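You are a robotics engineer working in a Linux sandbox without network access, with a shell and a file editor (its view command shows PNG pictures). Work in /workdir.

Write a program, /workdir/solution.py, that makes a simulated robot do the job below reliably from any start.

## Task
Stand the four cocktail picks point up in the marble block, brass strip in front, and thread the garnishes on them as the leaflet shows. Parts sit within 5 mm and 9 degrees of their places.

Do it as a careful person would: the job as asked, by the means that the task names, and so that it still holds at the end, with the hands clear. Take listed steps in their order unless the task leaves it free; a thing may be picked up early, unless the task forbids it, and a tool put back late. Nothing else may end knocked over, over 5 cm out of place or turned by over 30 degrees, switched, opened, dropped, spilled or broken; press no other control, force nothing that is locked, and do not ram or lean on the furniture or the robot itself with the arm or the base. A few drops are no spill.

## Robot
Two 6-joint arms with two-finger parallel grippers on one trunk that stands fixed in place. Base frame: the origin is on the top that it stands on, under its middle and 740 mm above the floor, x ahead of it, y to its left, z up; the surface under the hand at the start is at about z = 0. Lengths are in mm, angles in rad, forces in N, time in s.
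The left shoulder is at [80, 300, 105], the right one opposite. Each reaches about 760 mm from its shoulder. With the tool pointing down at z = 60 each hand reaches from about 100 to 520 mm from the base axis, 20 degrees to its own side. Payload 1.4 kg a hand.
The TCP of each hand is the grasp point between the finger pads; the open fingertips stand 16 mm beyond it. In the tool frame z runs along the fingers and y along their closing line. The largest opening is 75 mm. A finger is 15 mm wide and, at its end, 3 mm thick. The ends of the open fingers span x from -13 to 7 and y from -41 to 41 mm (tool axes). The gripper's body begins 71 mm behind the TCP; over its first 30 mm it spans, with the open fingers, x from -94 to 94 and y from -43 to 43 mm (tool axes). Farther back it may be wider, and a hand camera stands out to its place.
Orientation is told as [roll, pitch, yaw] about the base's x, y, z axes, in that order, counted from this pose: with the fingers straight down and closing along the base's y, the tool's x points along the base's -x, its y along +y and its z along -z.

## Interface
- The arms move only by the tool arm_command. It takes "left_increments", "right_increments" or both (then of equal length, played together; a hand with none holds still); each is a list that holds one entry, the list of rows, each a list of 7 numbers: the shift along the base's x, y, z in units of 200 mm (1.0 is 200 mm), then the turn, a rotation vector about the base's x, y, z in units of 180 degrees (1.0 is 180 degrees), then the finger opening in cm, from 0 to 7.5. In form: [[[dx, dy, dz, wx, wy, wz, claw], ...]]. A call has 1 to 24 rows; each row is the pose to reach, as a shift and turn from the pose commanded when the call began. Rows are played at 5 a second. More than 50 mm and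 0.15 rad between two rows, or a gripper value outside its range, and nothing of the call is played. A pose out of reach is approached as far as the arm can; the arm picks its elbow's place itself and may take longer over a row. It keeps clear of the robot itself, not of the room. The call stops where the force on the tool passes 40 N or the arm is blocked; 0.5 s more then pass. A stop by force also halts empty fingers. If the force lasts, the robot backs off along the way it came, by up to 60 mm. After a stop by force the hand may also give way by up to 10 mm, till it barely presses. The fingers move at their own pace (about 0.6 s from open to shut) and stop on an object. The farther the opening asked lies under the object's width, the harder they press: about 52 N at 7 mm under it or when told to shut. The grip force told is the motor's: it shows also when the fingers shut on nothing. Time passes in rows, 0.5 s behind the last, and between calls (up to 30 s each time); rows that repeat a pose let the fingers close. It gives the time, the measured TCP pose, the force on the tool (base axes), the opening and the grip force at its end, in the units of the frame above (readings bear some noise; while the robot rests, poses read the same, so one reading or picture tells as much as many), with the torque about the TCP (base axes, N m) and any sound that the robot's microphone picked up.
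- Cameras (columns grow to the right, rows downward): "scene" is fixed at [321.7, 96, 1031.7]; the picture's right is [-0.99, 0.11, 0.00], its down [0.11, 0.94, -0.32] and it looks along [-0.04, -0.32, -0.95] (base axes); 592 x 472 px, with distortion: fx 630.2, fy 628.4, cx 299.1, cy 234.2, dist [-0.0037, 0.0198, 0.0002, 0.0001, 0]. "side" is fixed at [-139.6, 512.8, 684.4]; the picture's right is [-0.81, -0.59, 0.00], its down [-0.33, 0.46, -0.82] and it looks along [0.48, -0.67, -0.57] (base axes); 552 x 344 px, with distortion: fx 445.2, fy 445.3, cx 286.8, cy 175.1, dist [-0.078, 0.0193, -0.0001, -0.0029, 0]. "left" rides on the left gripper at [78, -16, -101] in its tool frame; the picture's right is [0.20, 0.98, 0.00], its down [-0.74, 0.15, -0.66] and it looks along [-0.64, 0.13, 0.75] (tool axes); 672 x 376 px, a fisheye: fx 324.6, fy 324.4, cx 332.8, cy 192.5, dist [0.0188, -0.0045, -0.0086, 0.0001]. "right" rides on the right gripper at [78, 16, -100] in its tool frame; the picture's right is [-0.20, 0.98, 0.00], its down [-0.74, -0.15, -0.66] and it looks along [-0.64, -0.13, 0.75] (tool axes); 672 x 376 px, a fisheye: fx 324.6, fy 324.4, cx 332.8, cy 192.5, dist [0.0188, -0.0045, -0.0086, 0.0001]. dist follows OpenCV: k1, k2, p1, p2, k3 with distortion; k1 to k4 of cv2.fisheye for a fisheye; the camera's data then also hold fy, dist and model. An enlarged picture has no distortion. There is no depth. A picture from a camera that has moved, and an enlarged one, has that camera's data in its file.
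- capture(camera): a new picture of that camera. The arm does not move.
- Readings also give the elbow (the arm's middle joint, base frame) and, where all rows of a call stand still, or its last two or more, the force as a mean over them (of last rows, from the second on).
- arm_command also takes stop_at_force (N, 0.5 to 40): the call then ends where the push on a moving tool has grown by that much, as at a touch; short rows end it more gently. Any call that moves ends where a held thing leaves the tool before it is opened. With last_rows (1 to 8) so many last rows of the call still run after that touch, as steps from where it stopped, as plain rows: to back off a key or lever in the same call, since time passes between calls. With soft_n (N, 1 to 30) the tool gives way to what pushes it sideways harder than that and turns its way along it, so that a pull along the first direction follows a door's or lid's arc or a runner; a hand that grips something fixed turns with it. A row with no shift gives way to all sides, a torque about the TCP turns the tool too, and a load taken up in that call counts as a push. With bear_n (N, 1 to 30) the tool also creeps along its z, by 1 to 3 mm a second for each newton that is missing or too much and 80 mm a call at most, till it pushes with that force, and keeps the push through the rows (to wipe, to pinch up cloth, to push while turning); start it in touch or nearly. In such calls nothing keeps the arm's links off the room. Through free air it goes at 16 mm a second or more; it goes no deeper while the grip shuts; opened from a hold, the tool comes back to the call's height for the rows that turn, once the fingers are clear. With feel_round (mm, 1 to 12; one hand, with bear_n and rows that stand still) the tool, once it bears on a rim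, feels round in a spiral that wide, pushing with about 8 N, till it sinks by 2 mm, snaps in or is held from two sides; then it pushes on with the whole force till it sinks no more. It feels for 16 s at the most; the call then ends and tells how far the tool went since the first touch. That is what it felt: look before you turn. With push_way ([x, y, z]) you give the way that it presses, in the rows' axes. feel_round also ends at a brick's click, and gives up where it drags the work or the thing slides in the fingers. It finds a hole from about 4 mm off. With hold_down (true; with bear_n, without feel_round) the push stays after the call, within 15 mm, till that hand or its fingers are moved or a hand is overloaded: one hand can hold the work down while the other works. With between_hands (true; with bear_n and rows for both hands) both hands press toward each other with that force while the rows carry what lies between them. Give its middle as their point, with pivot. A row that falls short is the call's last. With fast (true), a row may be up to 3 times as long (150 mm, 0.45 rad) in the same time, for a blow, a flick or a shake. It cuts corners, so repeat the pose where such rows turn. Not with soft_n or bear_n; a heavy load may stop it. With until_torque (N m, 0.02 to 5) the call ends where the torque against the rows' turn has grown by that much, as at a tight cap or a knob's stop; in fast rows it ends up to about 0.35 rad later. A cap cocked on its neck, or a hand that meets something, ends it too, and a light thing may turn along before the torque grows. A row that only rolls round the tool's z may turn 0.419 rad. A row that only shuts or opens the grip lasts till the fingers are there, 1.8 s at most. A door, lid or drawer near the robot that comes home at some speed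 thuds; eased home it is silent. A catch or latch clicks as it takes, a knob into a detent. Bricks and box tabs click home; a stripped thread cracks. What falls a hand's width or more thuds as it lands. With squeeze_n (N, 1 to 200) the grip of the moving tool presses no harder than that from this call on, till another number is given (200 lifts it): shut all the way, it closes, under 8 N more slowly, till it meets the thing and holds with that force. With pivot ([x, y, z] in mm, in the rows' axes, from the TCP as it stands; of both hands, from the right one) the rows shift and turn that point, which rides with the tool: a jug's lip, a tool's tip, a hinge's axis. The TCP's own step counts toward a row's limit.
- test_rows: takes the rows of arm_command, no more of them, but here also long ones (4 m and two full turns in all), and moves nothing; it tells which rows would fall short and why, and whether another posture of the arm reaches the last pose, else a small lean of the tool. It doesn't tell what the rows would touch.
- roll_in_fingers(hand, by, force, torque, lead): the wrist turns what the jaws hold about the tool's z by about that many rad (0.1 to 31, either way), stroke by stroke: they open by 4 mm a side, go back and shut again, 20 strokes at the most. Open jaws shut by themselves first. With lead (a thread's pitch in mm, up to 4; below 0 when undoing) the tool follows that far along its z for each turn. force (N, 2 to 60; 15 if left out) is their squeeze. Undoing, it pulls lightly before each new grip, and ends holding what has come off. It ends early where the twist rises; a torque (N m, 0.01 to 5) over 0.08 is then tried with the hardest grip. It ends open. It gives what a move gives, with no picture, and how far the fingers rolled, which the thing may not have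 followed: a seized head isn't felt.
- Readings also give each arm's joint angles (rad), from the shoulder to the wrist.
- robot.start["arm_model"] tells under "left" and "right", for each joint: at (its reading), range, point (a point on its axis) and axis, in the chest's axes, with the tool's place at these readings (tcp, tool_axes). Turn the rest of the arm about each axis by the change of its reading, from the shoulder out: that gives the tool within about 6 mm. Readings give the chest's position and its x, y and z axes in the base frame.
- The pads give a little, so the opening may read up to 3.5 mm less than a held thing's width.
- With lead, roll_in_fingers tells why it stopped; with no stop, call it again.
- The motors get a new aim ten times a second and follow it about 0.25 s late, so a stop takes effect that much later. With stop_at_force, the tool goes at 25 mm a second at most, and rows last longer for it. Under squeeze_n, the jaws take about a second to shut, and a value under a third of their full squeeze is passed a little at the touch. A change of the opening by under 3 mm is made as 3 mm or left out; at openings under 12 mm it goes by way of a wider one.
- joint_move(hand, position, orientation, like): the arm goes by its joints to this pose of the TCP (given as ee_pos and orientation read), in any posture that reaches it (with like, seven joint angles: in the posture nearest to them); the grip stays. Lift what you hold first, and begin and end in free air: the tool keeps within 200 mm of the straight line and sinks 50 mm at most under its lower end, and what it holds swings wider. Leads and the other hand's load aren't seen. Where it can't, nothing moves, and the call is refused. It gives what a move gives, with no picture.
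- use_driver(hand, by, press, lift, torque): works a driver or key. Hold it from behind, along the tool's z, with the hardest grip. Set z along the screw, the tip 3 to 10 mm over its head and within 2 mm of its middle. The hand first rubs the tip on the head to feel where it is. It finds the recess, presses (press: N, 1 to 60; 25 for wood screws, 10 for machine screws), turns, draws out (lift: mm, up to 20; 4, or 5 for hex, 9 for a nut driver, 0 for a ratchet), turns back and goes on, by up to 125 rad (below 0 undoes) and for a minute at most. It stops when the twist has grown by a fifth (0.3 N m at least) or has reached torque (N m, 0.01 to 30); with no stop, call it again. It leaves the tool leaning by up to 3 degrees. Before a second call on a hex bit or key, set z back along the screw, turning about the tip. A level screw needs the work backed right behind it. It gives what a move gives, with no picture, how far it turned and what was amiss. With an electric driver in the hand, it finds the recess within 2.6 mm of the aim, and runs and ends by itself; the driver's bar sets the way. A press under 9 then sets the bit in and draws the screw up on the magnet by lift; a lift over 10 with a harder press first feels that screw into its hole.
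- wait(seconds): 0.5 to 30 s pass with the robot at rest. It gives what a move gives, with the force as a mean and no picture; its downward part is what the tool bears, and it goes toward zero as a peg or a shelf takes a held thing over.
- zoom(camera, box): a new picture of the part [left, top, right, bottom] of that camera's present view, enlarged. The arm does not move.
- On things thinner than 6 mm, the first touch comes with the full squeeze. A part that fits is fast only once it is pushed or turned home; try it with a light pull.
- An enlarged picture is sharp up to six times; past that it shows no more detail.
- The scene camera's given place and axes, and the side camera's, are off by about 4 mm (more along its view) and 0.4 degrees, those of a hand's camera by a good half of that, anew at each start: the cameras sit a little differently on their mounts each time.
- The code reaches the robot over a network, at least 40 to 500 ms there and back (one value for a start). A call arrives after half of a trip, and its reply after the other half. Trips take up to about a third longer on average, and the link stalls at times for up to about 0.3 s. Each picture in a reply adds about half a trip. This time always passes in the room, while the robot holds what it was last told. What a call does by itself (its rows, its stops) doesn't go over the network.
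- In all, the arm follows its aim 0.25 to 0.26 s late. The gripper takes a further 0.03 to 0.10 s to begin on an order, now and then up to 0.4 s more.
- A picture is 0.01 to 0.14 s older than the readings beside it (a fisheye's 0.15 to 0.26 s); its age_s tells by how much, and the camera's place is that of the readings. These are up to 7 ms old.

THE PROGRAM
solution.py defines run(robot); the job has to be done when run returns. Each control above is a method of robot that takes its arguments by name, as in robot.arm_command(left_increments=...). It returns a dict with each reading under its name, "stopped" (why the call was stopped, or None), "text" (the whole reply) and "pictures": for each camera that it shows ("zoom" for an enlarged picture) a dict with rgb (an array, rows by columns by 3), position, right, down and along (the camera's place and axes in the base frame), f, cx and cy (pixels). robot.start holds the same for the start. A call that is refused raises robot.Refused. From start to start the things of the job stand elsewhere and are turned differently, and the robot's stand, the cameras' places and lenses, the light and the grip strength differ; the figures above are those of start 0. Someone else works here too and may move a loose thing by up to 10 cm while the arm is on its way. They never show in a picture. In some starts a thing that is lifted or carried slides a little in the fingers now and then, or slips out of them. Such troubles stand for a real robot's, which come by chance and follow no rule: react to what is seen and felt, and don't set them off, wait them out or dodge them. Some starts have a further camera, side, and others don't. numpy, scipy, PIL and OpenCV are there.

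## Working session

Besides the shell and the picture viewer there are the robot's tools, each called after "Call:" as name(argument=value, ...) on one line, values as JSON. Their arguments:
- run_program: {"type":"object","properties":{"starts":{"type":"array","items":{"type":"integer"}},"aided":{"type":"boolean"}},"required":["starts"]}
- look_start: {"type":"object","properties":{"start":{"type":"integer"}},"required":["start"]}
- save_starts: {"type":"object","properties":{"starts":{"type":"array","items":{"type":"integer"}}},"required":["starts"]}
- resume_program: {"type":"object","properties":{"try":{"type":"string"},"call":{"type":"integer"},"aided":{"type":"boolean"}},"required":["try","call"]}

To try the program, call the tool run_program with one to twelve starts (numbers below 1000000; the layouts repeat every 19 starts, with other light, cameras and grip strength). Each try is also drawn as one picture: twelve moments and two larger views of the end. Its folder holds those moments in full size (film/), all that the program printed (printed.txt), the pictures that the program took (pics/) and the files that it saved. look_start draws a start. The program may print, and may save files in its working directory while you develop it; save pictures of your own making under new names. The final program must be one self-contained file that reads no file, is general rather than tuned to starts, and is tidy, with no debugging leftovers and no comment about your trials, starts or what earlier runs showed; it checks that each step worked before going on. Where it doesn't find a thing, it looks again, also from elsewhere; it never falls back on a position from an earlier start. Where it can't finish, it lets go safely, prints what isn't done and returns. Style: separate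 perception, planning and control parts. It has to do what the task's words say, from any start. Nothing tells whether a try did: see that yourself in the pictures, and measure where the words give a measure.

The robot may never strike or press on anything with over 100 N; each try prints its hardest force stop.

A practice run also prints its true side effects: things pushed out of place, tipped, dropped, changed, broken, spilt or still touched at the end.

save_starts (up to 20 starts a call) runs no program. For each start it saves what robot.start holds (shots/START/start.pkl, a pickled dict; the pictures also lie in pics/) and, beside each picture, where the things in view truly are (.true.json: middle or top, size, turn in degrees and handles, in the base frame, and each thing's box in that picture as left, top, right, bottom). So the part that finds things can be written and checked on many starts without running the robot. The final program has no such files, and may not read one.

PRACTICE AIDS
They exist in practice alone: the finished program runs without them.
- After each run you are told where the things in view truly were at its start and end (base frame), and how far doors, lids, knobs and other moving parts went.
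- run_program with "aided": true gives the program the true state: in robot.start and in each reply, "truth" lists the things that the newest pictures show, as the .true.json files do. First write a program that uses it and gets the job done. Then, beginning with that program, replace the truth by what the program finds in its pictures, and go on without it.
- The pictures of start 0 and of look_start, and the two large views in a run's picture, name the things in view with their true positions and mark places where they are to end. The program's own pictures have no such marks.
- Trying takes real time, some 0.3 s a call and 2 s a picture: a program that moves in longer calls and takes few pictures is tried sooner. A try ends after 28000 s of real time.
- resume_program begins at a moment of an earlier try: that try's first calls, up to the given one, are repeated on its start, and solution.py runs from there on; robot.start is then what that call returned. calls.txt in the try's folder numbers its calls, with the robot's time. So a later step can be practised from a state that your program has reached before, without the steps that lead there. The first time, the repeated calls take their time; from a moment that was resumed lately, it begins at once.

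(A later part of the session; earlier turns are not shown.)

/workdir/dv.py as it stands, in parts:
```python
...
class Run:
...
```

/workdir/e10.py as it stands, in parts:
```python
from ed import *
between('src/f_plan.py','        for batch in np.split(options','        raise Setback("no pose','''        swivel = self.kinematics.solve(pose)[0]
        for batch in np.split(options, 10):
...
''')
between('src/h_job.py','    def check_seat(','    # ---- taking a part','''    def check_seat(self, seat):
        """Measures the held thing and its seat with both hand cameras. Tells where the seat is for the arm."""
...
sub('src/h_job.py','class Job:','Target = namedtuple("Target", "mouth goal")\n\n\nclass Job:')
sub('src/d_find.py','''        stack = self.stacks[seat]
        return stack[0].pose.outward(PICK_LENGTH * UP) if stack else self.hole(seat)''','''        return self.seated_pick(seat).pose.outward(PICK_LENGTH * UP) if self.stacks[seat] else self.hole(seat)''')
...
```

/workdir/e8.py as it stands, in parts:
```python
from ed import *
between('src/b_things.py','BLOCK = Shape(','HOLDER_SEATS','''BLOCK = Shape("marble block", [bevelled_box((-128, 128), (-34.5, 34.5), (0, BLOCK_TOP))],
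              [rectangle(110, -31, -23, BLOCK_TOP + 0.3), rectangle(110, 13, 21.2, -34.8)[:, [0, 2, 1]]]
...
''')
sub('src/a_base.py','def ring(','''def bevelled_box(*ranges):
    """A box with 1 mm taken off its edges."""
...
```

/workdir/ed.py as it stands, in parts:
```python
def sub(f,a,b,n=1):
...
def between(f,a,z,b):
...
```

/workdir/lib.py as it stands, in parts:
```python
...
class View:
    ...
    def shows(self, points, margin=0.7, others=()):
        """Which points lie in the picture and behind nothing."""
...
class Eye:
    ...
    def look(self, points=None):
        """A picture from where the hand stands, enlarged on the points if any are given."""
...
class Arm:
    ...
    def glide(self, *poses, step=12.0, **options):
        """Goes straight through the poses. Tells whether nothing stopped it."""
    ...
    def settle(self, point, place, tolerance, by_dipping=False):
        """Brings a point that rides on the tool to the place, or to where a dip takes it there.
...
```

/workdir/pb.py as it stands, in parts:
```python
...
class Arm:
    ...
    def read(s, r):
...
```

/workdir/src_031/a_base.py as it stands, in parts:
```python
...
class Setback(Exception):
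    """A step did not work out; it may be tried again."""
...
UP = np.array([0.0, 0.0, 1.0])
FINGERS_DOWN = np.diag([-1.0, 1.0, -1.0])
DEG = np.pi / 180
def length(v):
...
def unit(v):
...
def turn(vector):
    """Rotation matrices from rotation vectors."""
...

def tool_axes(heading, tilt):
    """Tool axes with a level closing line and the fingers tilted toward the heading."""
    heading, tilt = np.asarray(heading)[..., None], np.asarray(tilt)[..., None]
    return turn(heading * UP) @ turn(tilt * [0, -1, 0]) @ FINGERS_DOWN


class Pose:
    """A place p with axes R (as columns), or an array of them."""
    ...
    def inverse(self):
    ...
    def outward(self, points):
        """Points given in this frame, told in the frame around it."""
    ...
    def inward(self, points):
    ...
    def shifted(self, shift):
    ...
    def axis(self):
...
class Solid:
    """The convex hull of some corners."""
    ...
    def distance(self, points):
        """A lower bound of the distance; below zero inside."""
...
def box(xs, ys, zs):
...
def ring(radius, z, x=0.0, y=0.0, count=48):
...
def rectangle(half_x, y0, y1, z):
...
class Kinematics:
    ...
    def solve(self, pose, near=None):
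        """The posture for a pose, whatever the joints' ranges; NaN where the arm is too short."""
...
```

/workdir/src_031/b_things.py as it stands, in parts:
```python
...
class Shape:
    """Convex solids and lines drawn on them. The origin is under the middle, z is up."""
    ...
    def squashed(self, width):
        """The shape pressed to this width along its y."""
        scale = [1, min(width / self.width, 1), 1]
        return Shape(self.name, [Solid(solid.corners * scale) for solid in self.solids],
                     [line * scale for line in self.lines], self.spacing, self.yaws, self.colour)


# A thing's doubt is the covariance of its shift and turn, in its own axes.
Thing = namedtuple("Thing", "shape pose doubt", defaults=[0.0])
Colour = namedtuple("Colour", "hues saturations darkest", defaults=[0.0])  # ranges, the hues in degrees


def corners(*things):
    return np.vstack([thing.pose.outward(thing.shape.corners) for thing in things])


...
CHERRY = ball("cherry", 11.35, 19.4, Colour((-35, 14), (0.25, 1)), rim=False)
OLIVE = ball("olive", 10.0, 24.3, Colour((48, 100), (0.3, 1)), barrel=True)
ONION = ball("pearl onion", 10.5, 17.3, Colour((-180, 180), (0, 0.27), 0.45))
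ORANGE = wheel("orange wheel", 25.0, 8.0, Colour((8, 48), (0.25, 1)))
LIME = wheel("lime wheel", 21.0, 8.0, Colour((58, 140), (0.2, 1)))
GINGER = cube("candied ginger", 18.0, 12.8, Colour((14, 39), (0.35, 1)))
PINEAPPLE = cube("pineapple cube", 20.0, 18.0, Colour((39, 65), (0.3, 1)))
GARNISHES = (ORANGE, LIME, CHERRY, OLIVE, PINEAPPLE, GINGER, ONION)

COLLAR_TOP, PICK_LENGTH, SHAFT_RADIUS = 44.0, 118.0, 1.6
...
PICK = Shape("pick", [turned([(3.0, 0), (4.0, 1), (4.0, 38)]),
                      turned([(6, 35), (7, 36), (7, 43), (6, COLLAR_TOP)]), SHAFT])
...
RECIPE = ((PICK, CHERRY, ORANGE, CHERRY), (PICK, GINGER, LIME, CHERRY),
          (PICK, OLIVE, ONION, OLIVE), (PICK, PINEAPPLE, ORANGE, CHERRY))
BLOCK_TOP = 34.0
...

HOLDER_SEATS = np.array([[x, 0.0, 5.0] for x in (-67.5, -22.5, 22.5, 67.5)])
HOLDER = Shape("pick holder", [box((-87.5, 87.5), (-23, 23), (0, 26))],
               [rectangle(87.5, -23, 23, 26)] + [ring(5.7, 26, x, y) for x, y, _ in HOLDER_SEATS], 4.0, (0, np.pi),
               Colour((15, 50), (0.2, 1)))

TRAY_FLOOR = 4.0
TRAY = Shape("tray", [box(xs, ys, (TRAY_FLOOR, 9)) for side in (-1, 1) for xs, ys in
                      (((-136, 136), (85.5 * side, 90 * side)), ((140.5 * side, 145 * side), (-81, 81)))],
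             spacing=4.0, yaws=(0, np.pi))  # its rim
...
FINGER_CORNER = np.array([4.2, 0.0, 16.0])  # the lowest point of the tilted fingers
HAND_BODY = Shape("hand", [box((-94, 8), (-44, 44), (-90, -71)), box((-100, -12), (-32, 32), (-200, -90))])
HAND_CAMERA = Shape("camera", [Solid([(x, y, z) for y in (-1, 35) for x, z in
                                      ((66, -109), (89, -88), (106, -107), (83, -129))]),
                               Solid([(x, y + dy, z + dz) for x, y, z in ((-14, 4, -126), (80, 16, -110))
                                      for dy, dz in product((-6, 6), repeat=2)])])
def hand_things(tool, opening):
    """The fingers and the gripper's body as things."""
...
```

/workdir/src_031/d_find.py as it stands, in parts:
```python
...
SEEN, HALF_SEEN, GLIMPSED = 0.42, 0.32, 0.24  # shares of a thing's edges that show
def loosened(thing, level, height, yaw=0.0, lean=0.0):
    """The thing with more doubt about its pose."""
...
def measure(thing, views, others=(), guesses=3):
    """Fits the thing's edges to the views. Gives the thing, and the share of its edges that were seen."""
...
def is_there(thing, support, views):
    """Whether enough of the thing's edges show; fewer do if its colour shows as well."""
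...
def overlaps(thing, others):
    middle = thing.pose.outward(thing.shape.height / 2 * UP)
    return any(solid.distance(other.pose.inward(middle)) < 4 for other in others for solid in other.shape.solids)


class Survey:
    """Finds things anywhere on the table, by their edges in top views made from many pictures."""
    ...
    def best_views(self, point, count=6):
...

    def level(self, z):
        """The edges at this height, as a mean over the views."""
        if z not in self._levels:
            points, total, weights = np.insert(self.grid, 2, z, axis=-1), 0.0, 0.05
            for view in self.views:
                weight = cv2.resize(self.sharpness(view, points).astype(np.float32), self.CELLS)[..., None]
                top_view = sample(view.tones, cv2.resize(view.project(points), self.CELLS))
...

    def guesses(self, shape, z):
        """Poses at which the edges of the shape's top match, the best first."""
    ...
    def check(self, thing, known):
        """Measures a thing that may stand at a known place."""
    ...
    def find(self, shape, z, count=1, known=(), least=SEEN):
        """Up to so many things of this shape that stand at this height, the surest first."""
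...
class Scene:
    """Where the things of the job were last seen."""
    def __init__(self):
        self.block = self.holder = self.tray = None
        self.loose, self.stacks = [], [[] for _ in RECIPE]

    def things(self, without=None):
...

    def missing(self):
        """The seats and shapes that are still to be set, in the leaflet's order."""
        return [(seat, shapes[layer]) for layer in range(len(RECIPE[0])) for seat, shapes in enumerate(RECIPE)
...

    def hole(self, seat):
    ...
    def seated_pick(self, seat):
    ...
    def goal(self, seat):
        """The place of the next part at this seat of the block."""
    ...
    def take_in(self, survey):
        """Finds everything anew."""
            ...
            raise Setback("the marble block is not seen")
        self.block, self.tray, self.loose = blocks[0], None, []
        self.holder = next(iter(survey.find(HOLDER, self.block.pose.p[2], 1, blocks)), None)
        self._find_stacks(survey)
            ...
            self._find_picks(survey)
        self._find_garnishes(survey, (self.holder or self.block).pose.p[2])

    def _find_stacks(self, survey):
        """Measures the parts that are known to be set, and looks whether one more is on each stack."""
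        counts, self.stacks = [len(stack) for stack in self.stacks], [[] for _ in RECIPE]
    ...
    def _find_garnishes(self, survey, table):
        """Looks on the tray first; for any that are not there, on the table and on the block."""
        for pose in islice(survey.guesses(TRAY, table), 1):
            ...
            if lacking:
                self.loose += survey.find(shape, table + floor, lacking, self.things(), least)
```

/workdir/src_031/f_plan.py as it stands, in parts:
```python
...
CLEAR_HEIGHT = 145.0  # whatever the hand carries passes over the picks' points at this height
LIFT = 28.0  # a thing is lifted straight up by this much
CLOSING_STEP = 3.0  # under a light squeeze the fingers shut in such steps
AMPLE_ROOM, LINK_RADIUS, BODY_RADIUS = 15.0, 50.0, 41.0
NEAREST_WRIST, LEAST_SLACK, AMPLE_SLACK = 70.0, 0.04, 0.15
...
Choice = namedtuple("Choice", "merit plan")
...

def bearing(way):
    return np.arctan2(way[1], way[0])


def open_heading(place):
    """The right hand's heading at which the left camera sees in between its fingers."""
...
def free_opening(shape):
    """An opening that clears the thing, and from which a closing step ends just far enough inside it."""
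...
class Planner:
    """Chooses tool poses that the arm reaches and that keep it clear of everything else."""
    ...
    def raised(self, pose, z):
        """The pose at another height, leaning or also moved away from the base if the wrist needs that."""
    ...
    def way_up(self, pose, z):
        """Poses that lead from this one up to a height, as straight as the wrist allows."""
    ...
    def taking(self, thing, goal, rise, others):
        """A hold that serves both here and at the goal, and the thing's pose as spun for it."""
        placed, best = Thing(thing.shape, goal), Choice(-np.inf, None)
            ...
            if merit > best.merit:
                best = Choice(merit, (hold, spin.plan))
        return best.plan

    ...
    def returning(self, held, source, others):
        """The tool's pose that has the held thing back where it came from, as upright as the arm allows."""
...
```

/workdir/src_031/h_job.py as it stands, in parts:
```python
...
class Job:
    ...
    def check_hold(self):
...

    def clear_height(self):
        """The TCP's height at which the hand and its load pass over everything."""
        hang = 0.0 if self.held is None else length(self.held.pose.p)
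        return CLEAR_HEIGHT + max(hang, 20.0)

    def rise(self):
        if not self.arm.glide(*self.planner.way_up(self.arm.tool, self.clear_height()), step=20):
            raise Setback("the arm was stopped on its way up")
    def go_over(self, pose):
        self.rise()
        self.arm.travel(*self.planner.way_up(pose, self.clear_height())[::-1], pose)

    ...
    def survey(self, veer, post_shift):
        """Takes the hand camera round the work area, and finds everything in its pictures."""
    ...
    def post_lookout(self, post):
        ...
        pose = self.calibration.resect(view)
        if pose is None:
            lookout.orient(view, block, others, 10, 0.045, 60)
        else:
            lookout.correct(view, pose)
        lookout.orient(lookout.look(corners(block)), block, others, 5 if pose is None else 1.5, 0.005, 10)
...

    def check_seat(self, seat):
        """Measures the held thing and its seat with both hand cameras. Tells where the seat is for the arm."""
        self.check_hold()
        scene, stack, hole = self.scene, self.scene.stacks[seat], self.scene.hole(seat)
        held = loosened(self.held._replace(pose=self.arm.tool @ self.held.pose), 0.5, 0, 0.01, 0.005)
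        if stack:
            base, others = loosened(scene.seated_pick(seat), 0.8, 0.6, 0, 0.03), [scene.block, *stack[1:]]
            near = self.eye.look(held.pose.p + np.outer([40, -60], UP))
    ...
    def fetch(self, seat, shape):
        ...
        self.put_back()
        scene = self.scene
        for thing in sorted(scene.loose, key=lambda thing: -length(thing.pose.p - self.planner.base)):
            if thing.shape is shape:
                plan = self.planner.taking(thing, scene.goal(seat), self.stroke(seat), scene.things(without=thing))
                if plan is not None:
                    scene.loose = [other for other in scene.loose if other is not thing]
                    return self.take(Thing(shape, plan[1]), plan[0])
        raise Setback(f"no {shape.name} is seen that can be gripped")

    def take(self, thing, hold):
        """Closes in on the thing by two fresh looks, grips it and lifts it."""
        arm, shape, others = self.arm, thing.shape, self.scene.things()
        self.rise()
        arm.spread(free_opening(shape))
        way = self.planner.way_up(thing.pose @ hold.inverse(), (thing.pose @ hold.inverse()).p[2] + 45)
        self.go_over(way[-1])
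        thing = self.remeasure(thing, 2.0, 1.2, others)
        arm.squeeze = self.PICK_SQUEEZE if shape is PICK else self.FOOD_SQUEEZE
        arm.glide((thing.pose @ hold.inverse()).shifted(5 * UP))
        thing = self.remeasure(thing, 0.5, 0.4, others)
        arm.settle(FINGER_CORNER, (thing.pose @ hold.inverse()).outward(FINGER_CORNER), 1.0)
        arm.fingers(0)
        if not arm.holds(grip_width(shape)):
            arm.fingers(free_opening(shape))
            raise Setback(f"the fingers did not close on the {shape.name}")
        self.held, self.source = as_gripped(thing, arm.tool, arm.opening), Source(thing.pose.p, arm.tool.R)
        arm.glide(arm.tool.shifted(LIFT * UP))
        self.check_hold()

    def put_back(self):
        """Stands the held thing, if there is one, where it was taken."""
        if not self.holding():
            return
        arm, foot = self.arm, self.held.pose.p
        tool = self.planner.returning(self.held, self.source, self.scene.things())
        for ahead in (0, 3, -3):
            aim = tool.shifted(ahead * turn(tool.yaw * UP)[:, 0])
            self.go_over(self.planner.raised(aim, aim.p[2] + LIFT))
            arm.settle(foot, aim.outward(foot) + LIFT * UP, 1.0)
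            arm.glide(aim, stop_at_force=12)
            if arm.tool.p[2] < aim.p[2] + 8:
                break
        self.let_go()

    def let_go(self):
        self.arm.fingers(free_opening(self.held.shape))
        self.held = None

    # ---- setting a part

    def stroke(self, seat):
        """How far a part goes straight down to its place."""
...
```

```bash
cd /workdir && python3 - <<'E'
from ed import *
B,D,F,H='src/b_things.py','src/d_find.py','src/f_plan.py','src/h_job.py'
sub(B,'''                     [line * scale for line in self.lines], self.spacing, self.yaws, self.colour)
''','''                     [line * scale for line in self.lines], self.spacing, self.yaws, self.colour)

    def tumbled(self, axes):
        """The shape as it lies with its own axes turned into these. Its two ends look alike."""
        middle = self.height / 2 * UP
        lie = Pose(((self.corners - middle) @ axes[2]).max() * UP, axes)
        lines = [lie.outward((line - middle) * [1, 1, end]) for line in self.lines for end in (1, -1)]
        return Shape(self.name, [Solid(lie.outward(solid.corners - middle)) for solid in self.solids],
                     lines, self.spacing, (0, np.pi), self.colour)
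''')
sub(B,'''def corners(*things):
''','''def middle_of(thing):
    return thing.pose.outward(thing.shape.height / 2 * UP)


def centred(shape, middle, axes=np.eye(3)):
    """A thing with its middle at this place."""
    return Thing(shape, Pose(middle, axes) @ Pose(-shape.height / 2 * UP))


def corners(*things):
''')
sub(B,'''GARNISHES = (ORANGE, LIME, CHERRY, OLIVE, PINEAPPLE, GINGER, ONION)
''','''TUMBLERS = (CHERRY, OLIVE, PINEAPPLE, GINGER, ONION)  # these may come to rest on their side
GARNISHES = (ORANGE, LIME, *TUMBLERS)
''')
sub(B,'''HOLDER_SEATS = np.array([[x, 0.0, 5.0] for x in (-67.5, -22.5, 22.5, 67.5)])
HOLDER = Shape("pick holder", [box((-87.5, 87.5), (-23, 23), (0, 26))],
               [rectangle(87.5, -23, 23, 26)] + [ring(5.7, 26, x, y) for x, y, _ in HOLDER_SEATS], 4.0, (0, np.pi),
               Colour((15, 50), (0.2, 1)))
''','''HOLDER_TOP = 26.0
HOLDER_SEATS = np.array([[x, 0.0, 5.0] for x in (-67.5, -22.5, 22.5, 67.5)])
HOLDER_FLATS = np.array([[x, 0.0, HOLDER_TOP] for x in (-45, 0, 45)])  # between its holes
HOLDER = Shape("pick holder", [box((-87.5, 87.5), (-23, 23), (0, HOLDER_TOP))],
               [rectangle(87.5, -23, 23, HOLDER_TOP)] + [ring(5.7, HOLDER_TOP, x, y) for x, y, _ in HOLDER_SEATS],
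               4.0, (0, np.pi), Colour((15, 50), (0.2, 1)))
''')
sub(D,'''    middle = thing.pose.outward(thing.shape.height / 2 * UP)
    return any(solid.distance(other.pose.inward(middle)) < 4 for other in others for solid in other.shape.solids)
''','''    middle = middle_of(thing)
    return any(solid.distance(other.pose.inward(middle)) < 4 for other in others for solid in other.shape.solids)


def find_lie(thing, views, others):
    """Fits the garnish in every way that it may lie. Gives the best fit, and the share of its edges seen."""
    fits = []
    for lean in (0, 50, 70, 90):
        axes = turn([0, lean * DEG, 0])
        shape = thing.shape.tumbled(axes) if lean else thing.shape
        for yaw in np.arange(0, 360 if lean % 90 else 180, 20) * DEG:
            guess = loosened(centred(shape, middle_of(thing), turn(yaw * UP)), 1.5, 1.5, 0.15, 0.15)
            fitted, support = measure(guess, views, others)
            fits.append((centred(thing.shape, middle_of(fitted), fitted.pose.R @ axes), support))
    return max(fits, key=lambda fit: fit[1])
''')
sub(D,'''    def level(self, z):
''','''    def views_round(self, thing, others, count=5):
        """Some of the views that show the thing, from as many sides as there are."""
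        views = [view for view in self.best_views(middle_of(thing), 12)
                 if view.shows(corners(thing), others=others).mean() > 0.6]
        views.sort(key=lambda view: bearing(thing.pose.p - view.pose.p))
        return [views[index] for index in np.linspace(0, len(views) - 1, min(count, len(views))).round().astype(int)]

    def level(self, z):
''')
sub(F,'''def bearing(way):
    return np.arctan2(way[1], way[0])


''','')
sub('src/a_base.py','''def tool_axes(''','''def bearing(way):
    return np.arctan2(way[1], way[0])


def tool_axes(''')
sub(D,'''        self.block = self.holder = self.tray = None
        self.loose, self.stacks = [], [[] for _ in RECIPE]
''','''        self.survey = self.block = self.holder = self.tray = None
        self.loose, self.stacks = [], [[] for _ in RECIPE]
        self.laid_out = None  # the places of the loose parts that nothing has touched
''')
sub(D,'''    def missing(self):
''','''    def is_stray(self, thing):
        return not any(length(place - thing.pose.p) < 5 for place in self.laid_out)

    def take_out(self, thing):
        self.loose = [other for other in self.loose if other is not thing]
        self.laid_out = [place for place in self.laid_out if length(place - thing.pose.p) >= 5]

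    def missing(self):
''')
sub(D,'''        self.block, self.tray, self.loose = blocks[0], None, []
''','''        self.survey, self.block, self.tray, self.loose = survey, blocks[0], None, []
''')
sub(D,'''        self._find_garnishes(survey, (self.holder or self.block).pose.p[2])
''','''        self._find_garnishes(survey, (self.holder or self.block).pose.p[2])
        if self.laid_out is None:
            self.laid_out = [thing.pose.p for thing in self.loose]
''')
between(D,'''        """Looks on the tray first; for any''','''self.things(), least)
''','''@@''') if False else None
s=open(D).read(); i=s.index('        """Looks on the tray first; for any')
open(D,'w').write(s[:i]+'''        """Looks for standing ones on the tray first; for any that are not there, on every top and on their side."""
        for pose in islice(survey.guesses(TRAY, table), 1):
            self.tray, _ = survey.check(Thing(TRAY, pose), [self.block])
        wanted, floors = [shape for _, shape in self.missing()], (TRAY_FLOOR, 0.0, BLOCK_TOP, HOLDER_TOP)
        for least, floor, lying in product((SEEN, HALF_SEEN), floors, (False, True)):
            for shape in TUMBLERS if lying else GARNISHES:
                lacking = wanted.count(shape) - sum(thing.shape is shape for thing in self.loose)
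                if lacking:
                    sought = shape.tumbled(turn([0, 90 * DEG, 0])) if lying else shape
                    found = survey.find(sought, table + floor, lacking, self.things(), least)
                    self.loose += [centred(shape, middle_of(thing)) if lying else thing for thing in found]


''')
sub(B,'''HAND_BODY =''','''PAD_MIDDLE = np.array([0.0, 0.0, 11.0])
HAND_BODY =''')
s=open(F).read().rstrip('\n')
open(F,'w').write(s+'''

    def stances(self, thing, headings, floor, others):
        """The tool's poses, at any tilt, that have the thing between the pads and a free way down to it."""
        surroundings, middle = self.surroundings(thing, others, None), middle_of(thing)
        points, opening = surroundings.points, free_opening(thing.shape) + CLOSING_STEP
        points = points[(points[:, 2] > middle[2] - 7) | (length(points - middle) > 35)]
        shadows = np.vstack([points - depth * UP for depth in (20, 40, 60, 80)])
        surroundings = surroundings._replace(points=np.vstack([points, shadows[shadows[:, 2] > middle[2] - 7]]))
        axes = tool_axes(*np.array(list(product(headings, np.arange(-50, 61, 5) * DEG))).T)
        tools = Pose(middle - axes @ PAD_MIDDLE, axes)
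        postures = self.kinematics.solve(tools.shifted([[0 * UP], [LIFT * UP]]))
        slack = self.slack(postures).min(0)
        for index in np.flatnonzero(slack > LEAST_SLACK):
            tool = Pose(tools.p[index], axes[index])
            hand = corners(*hand_things(tool, opening), Thing(HAND_CAMERA, tool))
            if (hand[:, 2] > np.minimum(floor + 8, middle[2] - 8 + length(hand - middle) / 12)).all():
                room = self.room(postures[0, index], opening, surroundings)
                if room > 1:
                    yield Choice(-AMPLE_SLACK / min(slack[index], AMPLE_SLACK) - 3 * AMPLE_ROOM / room, tool)

    def righting(self, thing, holder, others):
        """The tool's poses to take a fallen garnish and to stand it on the holder, where the hand can tilt far.

        If no grip serves for that, the garnish is laid there so that the next one does.
        """
        floor, headings = holder.pose.p[2] + TRAY_FLOOR, np.arange(0, 360, 15) * DEG
        level_axis = thing.pose.R[:, 0] if thing.pose.axis[2] > 0.9 else thing.pose.axis
        square = bearing(level_axis) + headings[::6 if thing.shape.yaws else 1]
        spots = holder.pose.outward(HOLDER_FLATS + (max(thing.shape.height, thing.shape.width) / 2 + 3) * UP)
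        rests = [rest for spot in spots for rest in self.stances(centred(thing.shape, spot), headings, floor, others)]
        best = Choice(-np.inf, None)
        for grip, rest in product(self.stances(thing, square, floor, others), rests):
            bore = rest.plan.R @ grip.plan.R.T @ thing.pose.axis
            lean, askew = np.arccos(np.abs([bore[2], bore @ unit((rest.plan.p - self.base) * [1, 1, 0])]).clip(0, 1))
            merit = grip.merit + rest.merit - min((lean / (9 * DEG)) ** 3, 15 + askew / (5 * DEG))
            if merit > best.merit:
                best = Choice(merit, (grip.plan, rest.plan))
        return best.plan


''')
sub(H,'''    def clear_height(self):
        """The TCP's height at which the hand and its load pass over everything."""
        hang = 0.0 if self.held is None else length(self.held.pose.p)
        return CLEAR_HEIGHT + max(hang, 20.0)
''','''    def clear_height(self, axes=FINGERS_DOWN):
        """The TCP's height at which the hand, in these axes, and its load pass over everything."""
        tool = Pose(0 * UP, axes)
        hang = 0.0 if self.held is None else length(self.held.pose.p)
        return CLEAR_HEIGHT + max(hang, 20.0, -corners(*hand_things(tool, 0), Thing(HAND_CAMERA, tool))[:, 2].min())
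''')
sub(H,'way_up(self.arm.tool, self.clear_height())','way_up(self.arm.tool, self.clear_height(self.arm.tool.R))')
sub(H,'way_up(pose, self.clear_height())','way_up(pose, self.clear_height(pose.R))')
sub(H,'''    def check_seat(self, seat):
''','''    def inspect(self, thing):
        """Finds how a garnish lies, by enlarged pictures from several sides."""
        others, views = self.scene.things(without=thing), []
        for view in self.scene.survey.views_round(thing, others):
            self.go_over(view.tool)
            views.append(self.eye.look(corners(thing)))
        thing, support = find_lie(thing, views, others)
        if not is_there(thing, support, views):
            raise Setback(f"the stray {thing.shape.name} is not seen where it should be")
        return thing

    def check_seat(self, seat):
''')
s=open(H).read(); i=s.index('        scene = self.scene\n        for thing in sorted(scene.loose'); j=s.index('    def take(self, thing, hold)')
open(H,'w').write(s[:i]+'''        scene = self.scene
        alike = [thing for thing in scene.loose if thing.shape is shape]
        for thing in sorted(alike, key=lambda thing: -length(thing.pose.p - self.planner.base)):
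            if shape in TUMBLERS and scene.is_stray(thing):
                scene.take_out(thing)
                return self.retrieve(thing, seat)
            plan = self.planner.taking(thing, scene.goal(seat), self.stroke(seat), scene.things(without=thing))
            if plan is not None:
                scene.take_out(thing)
                return self.take(*plan)
        raise Setback(f"no {shape.name} is seen that can be gripped")

    def retrieve(self, thing, seat):
        """Takes a garnish that may have fallen. If it lies on its side or in a tight place, it is first stood up."""
        scene, shape, others = self.scene, thing.shape, self.scene.things()
        for _ in range(4):
            thing = self.inspect(thing)
            if thing.pose.axis[2] > np.cos(20 * DEG):
                standing = centred(shape, middle_of(thing), turn(thing.pose.yaw * UP))
                plan = self.planner.taking(standing, scene.goal(seat), self.stroke(seat), others)
                if plan is not None:
                    return self.take(*plan)
            plan = scene.holder and self.planner.righting(thing, scene.holder, others)
            if plan is None:
                break
            grip, rest = plan
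            heading = turn(grip.yaw * UP)
            lying = centred(shape.tumbled(heading.T @ thing.pose.R), middle_of(thing), heading)
            self.take(lying, grip.inverse() @ lying.pose)
            self.lower(rest)
            self.let_go()
            thing = centred(shape, rest.outward(PAD_MIDDLE) - 4 * UP)
        raise Setback(f"the stray {shape.name} could not be stood up")

'''+s[j:])
sub(F,'''        """A hold that serves both here and at the goal, and the thing's pose as spun for it."""''','''        """The thing as spun for the best hold that serves both here and at the goal, and that hold."""''')
sub(F,'best = Choice(merit, (hold, spin.plan))','best = Choice(merit, (Thing(thing.shape, spin.plan), hold))')
s=open(H).read(); i=s.index('        arm, foot = self.arm, self.held.pose.p\n        tool = self.planner.returning'); j=s.index('    def let_go(self)')
open(H,'w').write(s[:i]+'''        tool = self.planner.returning(self.held, self.source, self.scene.things())
        for ahead in (0, 3, -3):
            if self.lower(tool.shifted(ahead * turn(tool.yaw * UP)[:, 0])):
                break
        self.let_go()

    def lower(self, tool):
        """Brings the held thing gently down with the tool in this pose. Tells whether it got there."""
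        arm, foot = self.arm, self.held.pose.p
        self.go_over(self.planner.raised(tool, tool.p[2] + LIFT))
        arm.settle(foot, tool.outward(foot) + LIFT * UP, 1.0)
        arm.glide(tool, stop_at_force=12)
        return arm.tool.p[2] < tool.p[2] + 8

'''+s[j:])
sub(H,'''            if pose is None:
                self.put_back()
                raise Setback(f"the {shape.name} could not be set as it was held")
''','''            if pose is None:
                self.put_back()
                raise Setback(f"the {shape.name} could not be set as it was held")
''')
sub(H,'''            self.check_hold()
        raise Setback(f"the {shape.name} did not go in")
''','''            self.check_hold()
        if shape in TUMBLERS:
            self.put_back()
        raise Setback(f"the {shape.name} did not go in")
''')
E
python3 build.py && cat > t73.py <<'E'
from dv import *
import glob
rng=np.random.default_rng(1)
def scene_of(r):
    sc=Scene(); sc.take_in(Survey(r.survey()))
    sc.loose=[t for t in sc.loose if t.shape is not PICK]
    for s in range(4): sc.stacks[s].append(sc.seated_pick(s))
    return sc
tl=lambda T: np.arctan2((turn(T.yaw*UP).T@T.axis)[0],-T.axis[2])/DEG
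for d in sorted(glob.glob('runs/030*'))[int(sys.argv[1])::2]:
    r=Run(d[5:]); sc=scene_of(r); P=Planner(r.C); out=[]
    for k in range(4):
        src=[t for t in sc.loose if t.shape in TUMBLERS]; src=src[rng.integers(len(src))]; oth=sc.things(without=src)
        while True:
            p=src.pose.p+(sc.hole(rng.integers(4))-src.pose.p)*rng.uniform()+rng.normal(size=3)*12
            b=sc.block.pose.inward(p); t=sc.tray.pose.inward(p)
            p[2]=sc.block.pose.p[2]+src.shape.width/2+(34 if abs(b[0])<128 and abs(b[1])<34 else 4 if abs(t[0])<140 and abs(t[1])<85 else 0)
            if all(s.distance(o.pose.inward(p))>src.shape.width/2-1.5 for o in oth for s in o.shape.solids): break
        yaw=rng.uniform(-90,90); th=centred(src.shape,p,turn(yaw*DEG*UP)@turn([0,(90 if src.shape.yaws else rng.uniform(75,105))*DEG,0]))
        t0=time.time(); plan=P.righting(th,sc.holder,oth)
        if plan is None: out.append(f'{src.shape.name[:3]} {p.round()} NONE'); continue
        g,e=plan; lean=np.arccos(abs((e.R@g.R.T@th.pose.axis)[2]))/DEG
        out.append(f'{src.shape.name[:3]} z{p[2]:.0f} b{yaw:.0f} g({g.yaw/DEG:.0f},{tl(g):.0f}) r({e.yaw/DEG:.0f},{tl(e):.0f}) lean{lean:.0f} {time.time()-t0:.0f}s')
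        if lean>25:
            th=th._replace(pose=e@g.inverse()@th.pose); th=th._replace(pose=th.pose.shifted(-3*UP)); g,e=P.righting(th,sc.holder,oth)
            out[-1]+=f' THEN g({g.yaw/DEG:.0f},{tl(g):.0f}) r({e.yaw/DEG:.0f},{tl(e):.0f}) lean{np.arccos(abs((e.R@g.R.T@th.pose.axis)[2]))/DEG:.0f}'
    print(d[-4:],' | '.join(out),flush=True)
E
(python3 t73.py 0 & python3 t73.py 1; wait)
```

```text
1124 oli z40 b46 g(-14,55) r(-75,55) lean89 3s THEN g(-15,50) r(60,-40) lean1 | che [ 394. -250.    8.] NONE | che z42 b83 g(68,55) r(45,-30) lean15 4s | che [ 399. -139.    8.] NONE
1125 oli z42 b46 g(-14,50) r(-75,45) lean86 4s THEN g(0,-30) r(-75,55) lean17 | che [ 386. -262.    9.] NONE | che [ 394. -190.    9.] NONE | che z13 b22 g(-38,-10) r(-75,20) lean83 3s THEN g(-15,45) r(75,-40) lean12
1126 can z14 b-43 g(47,20) r(60,-20) lean90 3s THEN g(-30,45) r(90,-40) lean5 | che [ 393. -261.   13.] NONE | pin z15 b64 g(64,-15) r(-15,55) lean20 3s | pin z45 b26 g(26,50) r(90,-40) lean0 3s
1127 oli z11 b-43 g(152,-15) r(-75,55) lean17 3s | oli z7 b-75 g(150,-10) r(30,-20) lean86 3s THEN g(-14,45) r(90,-45) lean4 | pin z41 b26 g(26,45) r(105,-45) lean0 3s | can z40 b55 g(-35,55) r(-90,35) lean90 3s THEN g(-0,45) r(105,-45) lean0
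1128 che z42 b55 g(40,50) r(30,-25) lean15 4s | pea z7 b29 g(149,-15) r(105,-20) lean80 3s THEN g(-14,-15) r(-75,55) lean10 | che z12 b-60 g(-0,0) r(60,-15) lean86 4s THEN g(-0,-30) r(-75,55) lean9 | pin [339. -84.   7.] NONE
1129 pin z7 b59 g(149,-5) r(75,-25) lean90 3s THEN g(75,-25) r(75,-25) lean90 | oli z7 b-89 g(-89,-15) r(-75,55) lean13 3s | oli z11 b28 g(88,-10) r(45,-15) lean90 3s THEN g(0,-30) r(-75,55) lean16 | can z6 b-55 g(125,-15) r(-75,55) lean20 3s
1130 che z15 b28 g(28,-15) r(-75,55) lean18 4s | che z11 b-55 g(5,15) r(45,20) lean78 3s THEN g(-14,30) r(105,-45) lean3 | can z13 b36 g(-54,-5) r(-90,30) lean90 3s THEN g(0,45) r(105,-45) lean0 | che z11 b-33 g(12,15) r(30,5) lean89 3s THEN g(-15,40) r(105,-45) lean4
1131 pin z7 b47 g(137,10) r(75,0) lean90 3s THEN g(-15,55) r(90,-30) lean5 | che z8 b-8 g(37,15) r(30,20) lean89 3s THEN g(-15,55) r(90,-30) lean6 | oli [ 401. -211.    3.] NONE | che z8 b49 g(49,15) r(105,-45) lean21 3s
1132 oli z40 b-63 g(117,-30) r(-90,45) lean1 4s | oli z40 b35 g(35,50) r(105,-40) lean1 4s | che z7 b-21 g(144,-5) r(-0,0) lean85 3s THEN g(0,45) r(105,-40) lean18 | che z11 b90 g(-75,0) r(-0,5) lean88 3s THEN g(-15,45) r(105,-40) lean3
1133 pin z7 b-76 g(104,-15) r(-75,55) lean20 3s | che z12 b23 g(-67,-15) r(-90,45) lean87 3s THEN g(-5,50) r(75,-35) lean2 | che z42 b-52 g(23,50) r(90,-40) lean75 3s THEN g(-13,40) r(75,-35) lean0 | che z8 b65 g(5,15) r(-60,35) lean87 3s THEN g(-1,50) r(75,-40) lean3
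```

```bash
cd /workdir && ls && wc -l src/*.py && cat build.py && ls dev
```

```text
ba.py
bias.py
build.py
dev
dips.py
dv.py
e1.py
e10.py
e2.py
e3.py
e4.py
e5.py
e6.py
e7.py
e8.py
e9.py
ed.py
fits.py
geo.py
grips.py
kin.py
lib.py
lint.py
mont.py
nt.sh
pb.py
pics
pm.py
probe_base.py
runs
shots
show.py
solution.py
src
src_014
src_019
src_024
src_026
src_027
src_030
src_031
start0
t1.py
t10.py
t11.py
t12.py
t13.py
t14.py
t15.py
t16.py
t17.py
t18.py
t19.py
t2.py
t20.py
t21.py
t22.py
t23.py
t24.py
t25.py
t26.py
t27.py
t28.py
t29.py
t3.py
t30.py
t31.py
t32.py
t33.py
t34.py
t35.py
t36.py
t37.py
t38.py
t39.py
t4.py
t40.py
t41.py
t42.py
t43.py
t44.py
t45.py
t46.py
t47.py
t48.py
t49.py
t5.py
t50.py
t51.py
t52.py
t53.py
t54.py
t55.py
t56.py
t57.py
t58.py
t59.py
t6.py
t60.py
t61.py
t62.py
t63.py
t64.py
t65.py
t66.py
t67.py
t68.py
t69.py
t7.py
t70.py
t71.py
t72.py
t73.py
t8.py
t9.py
v
  221 src/a_base.py
  156 src/b_things.py
  252 src/c_camera.py
  362 src/d_find.py
   44 src/e_eye.py
  211 src/f_plan.py
  166 src/g_arm.py
  312 src/h_job.py
 1724 total
import glob, sys
src=''.join(open(f).read() for f in sorted(glob.glob('/workdir/src/*.py')))
open('/workdir/lib.py','w').write(src)
if len(sys.argv)>1:
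    out=src.rstrip('\n')+'\n'
    if sys.argv[1]!='final':
        for f in sys.argv[1:]: out+='\n\n'+open(f'/workdir/dev/{f}.py').read()
    open('/workdir/solution.py','w').write(out)
drop.py
dropplan.py
log.py
probe.py
rest.py
selfc.py
```

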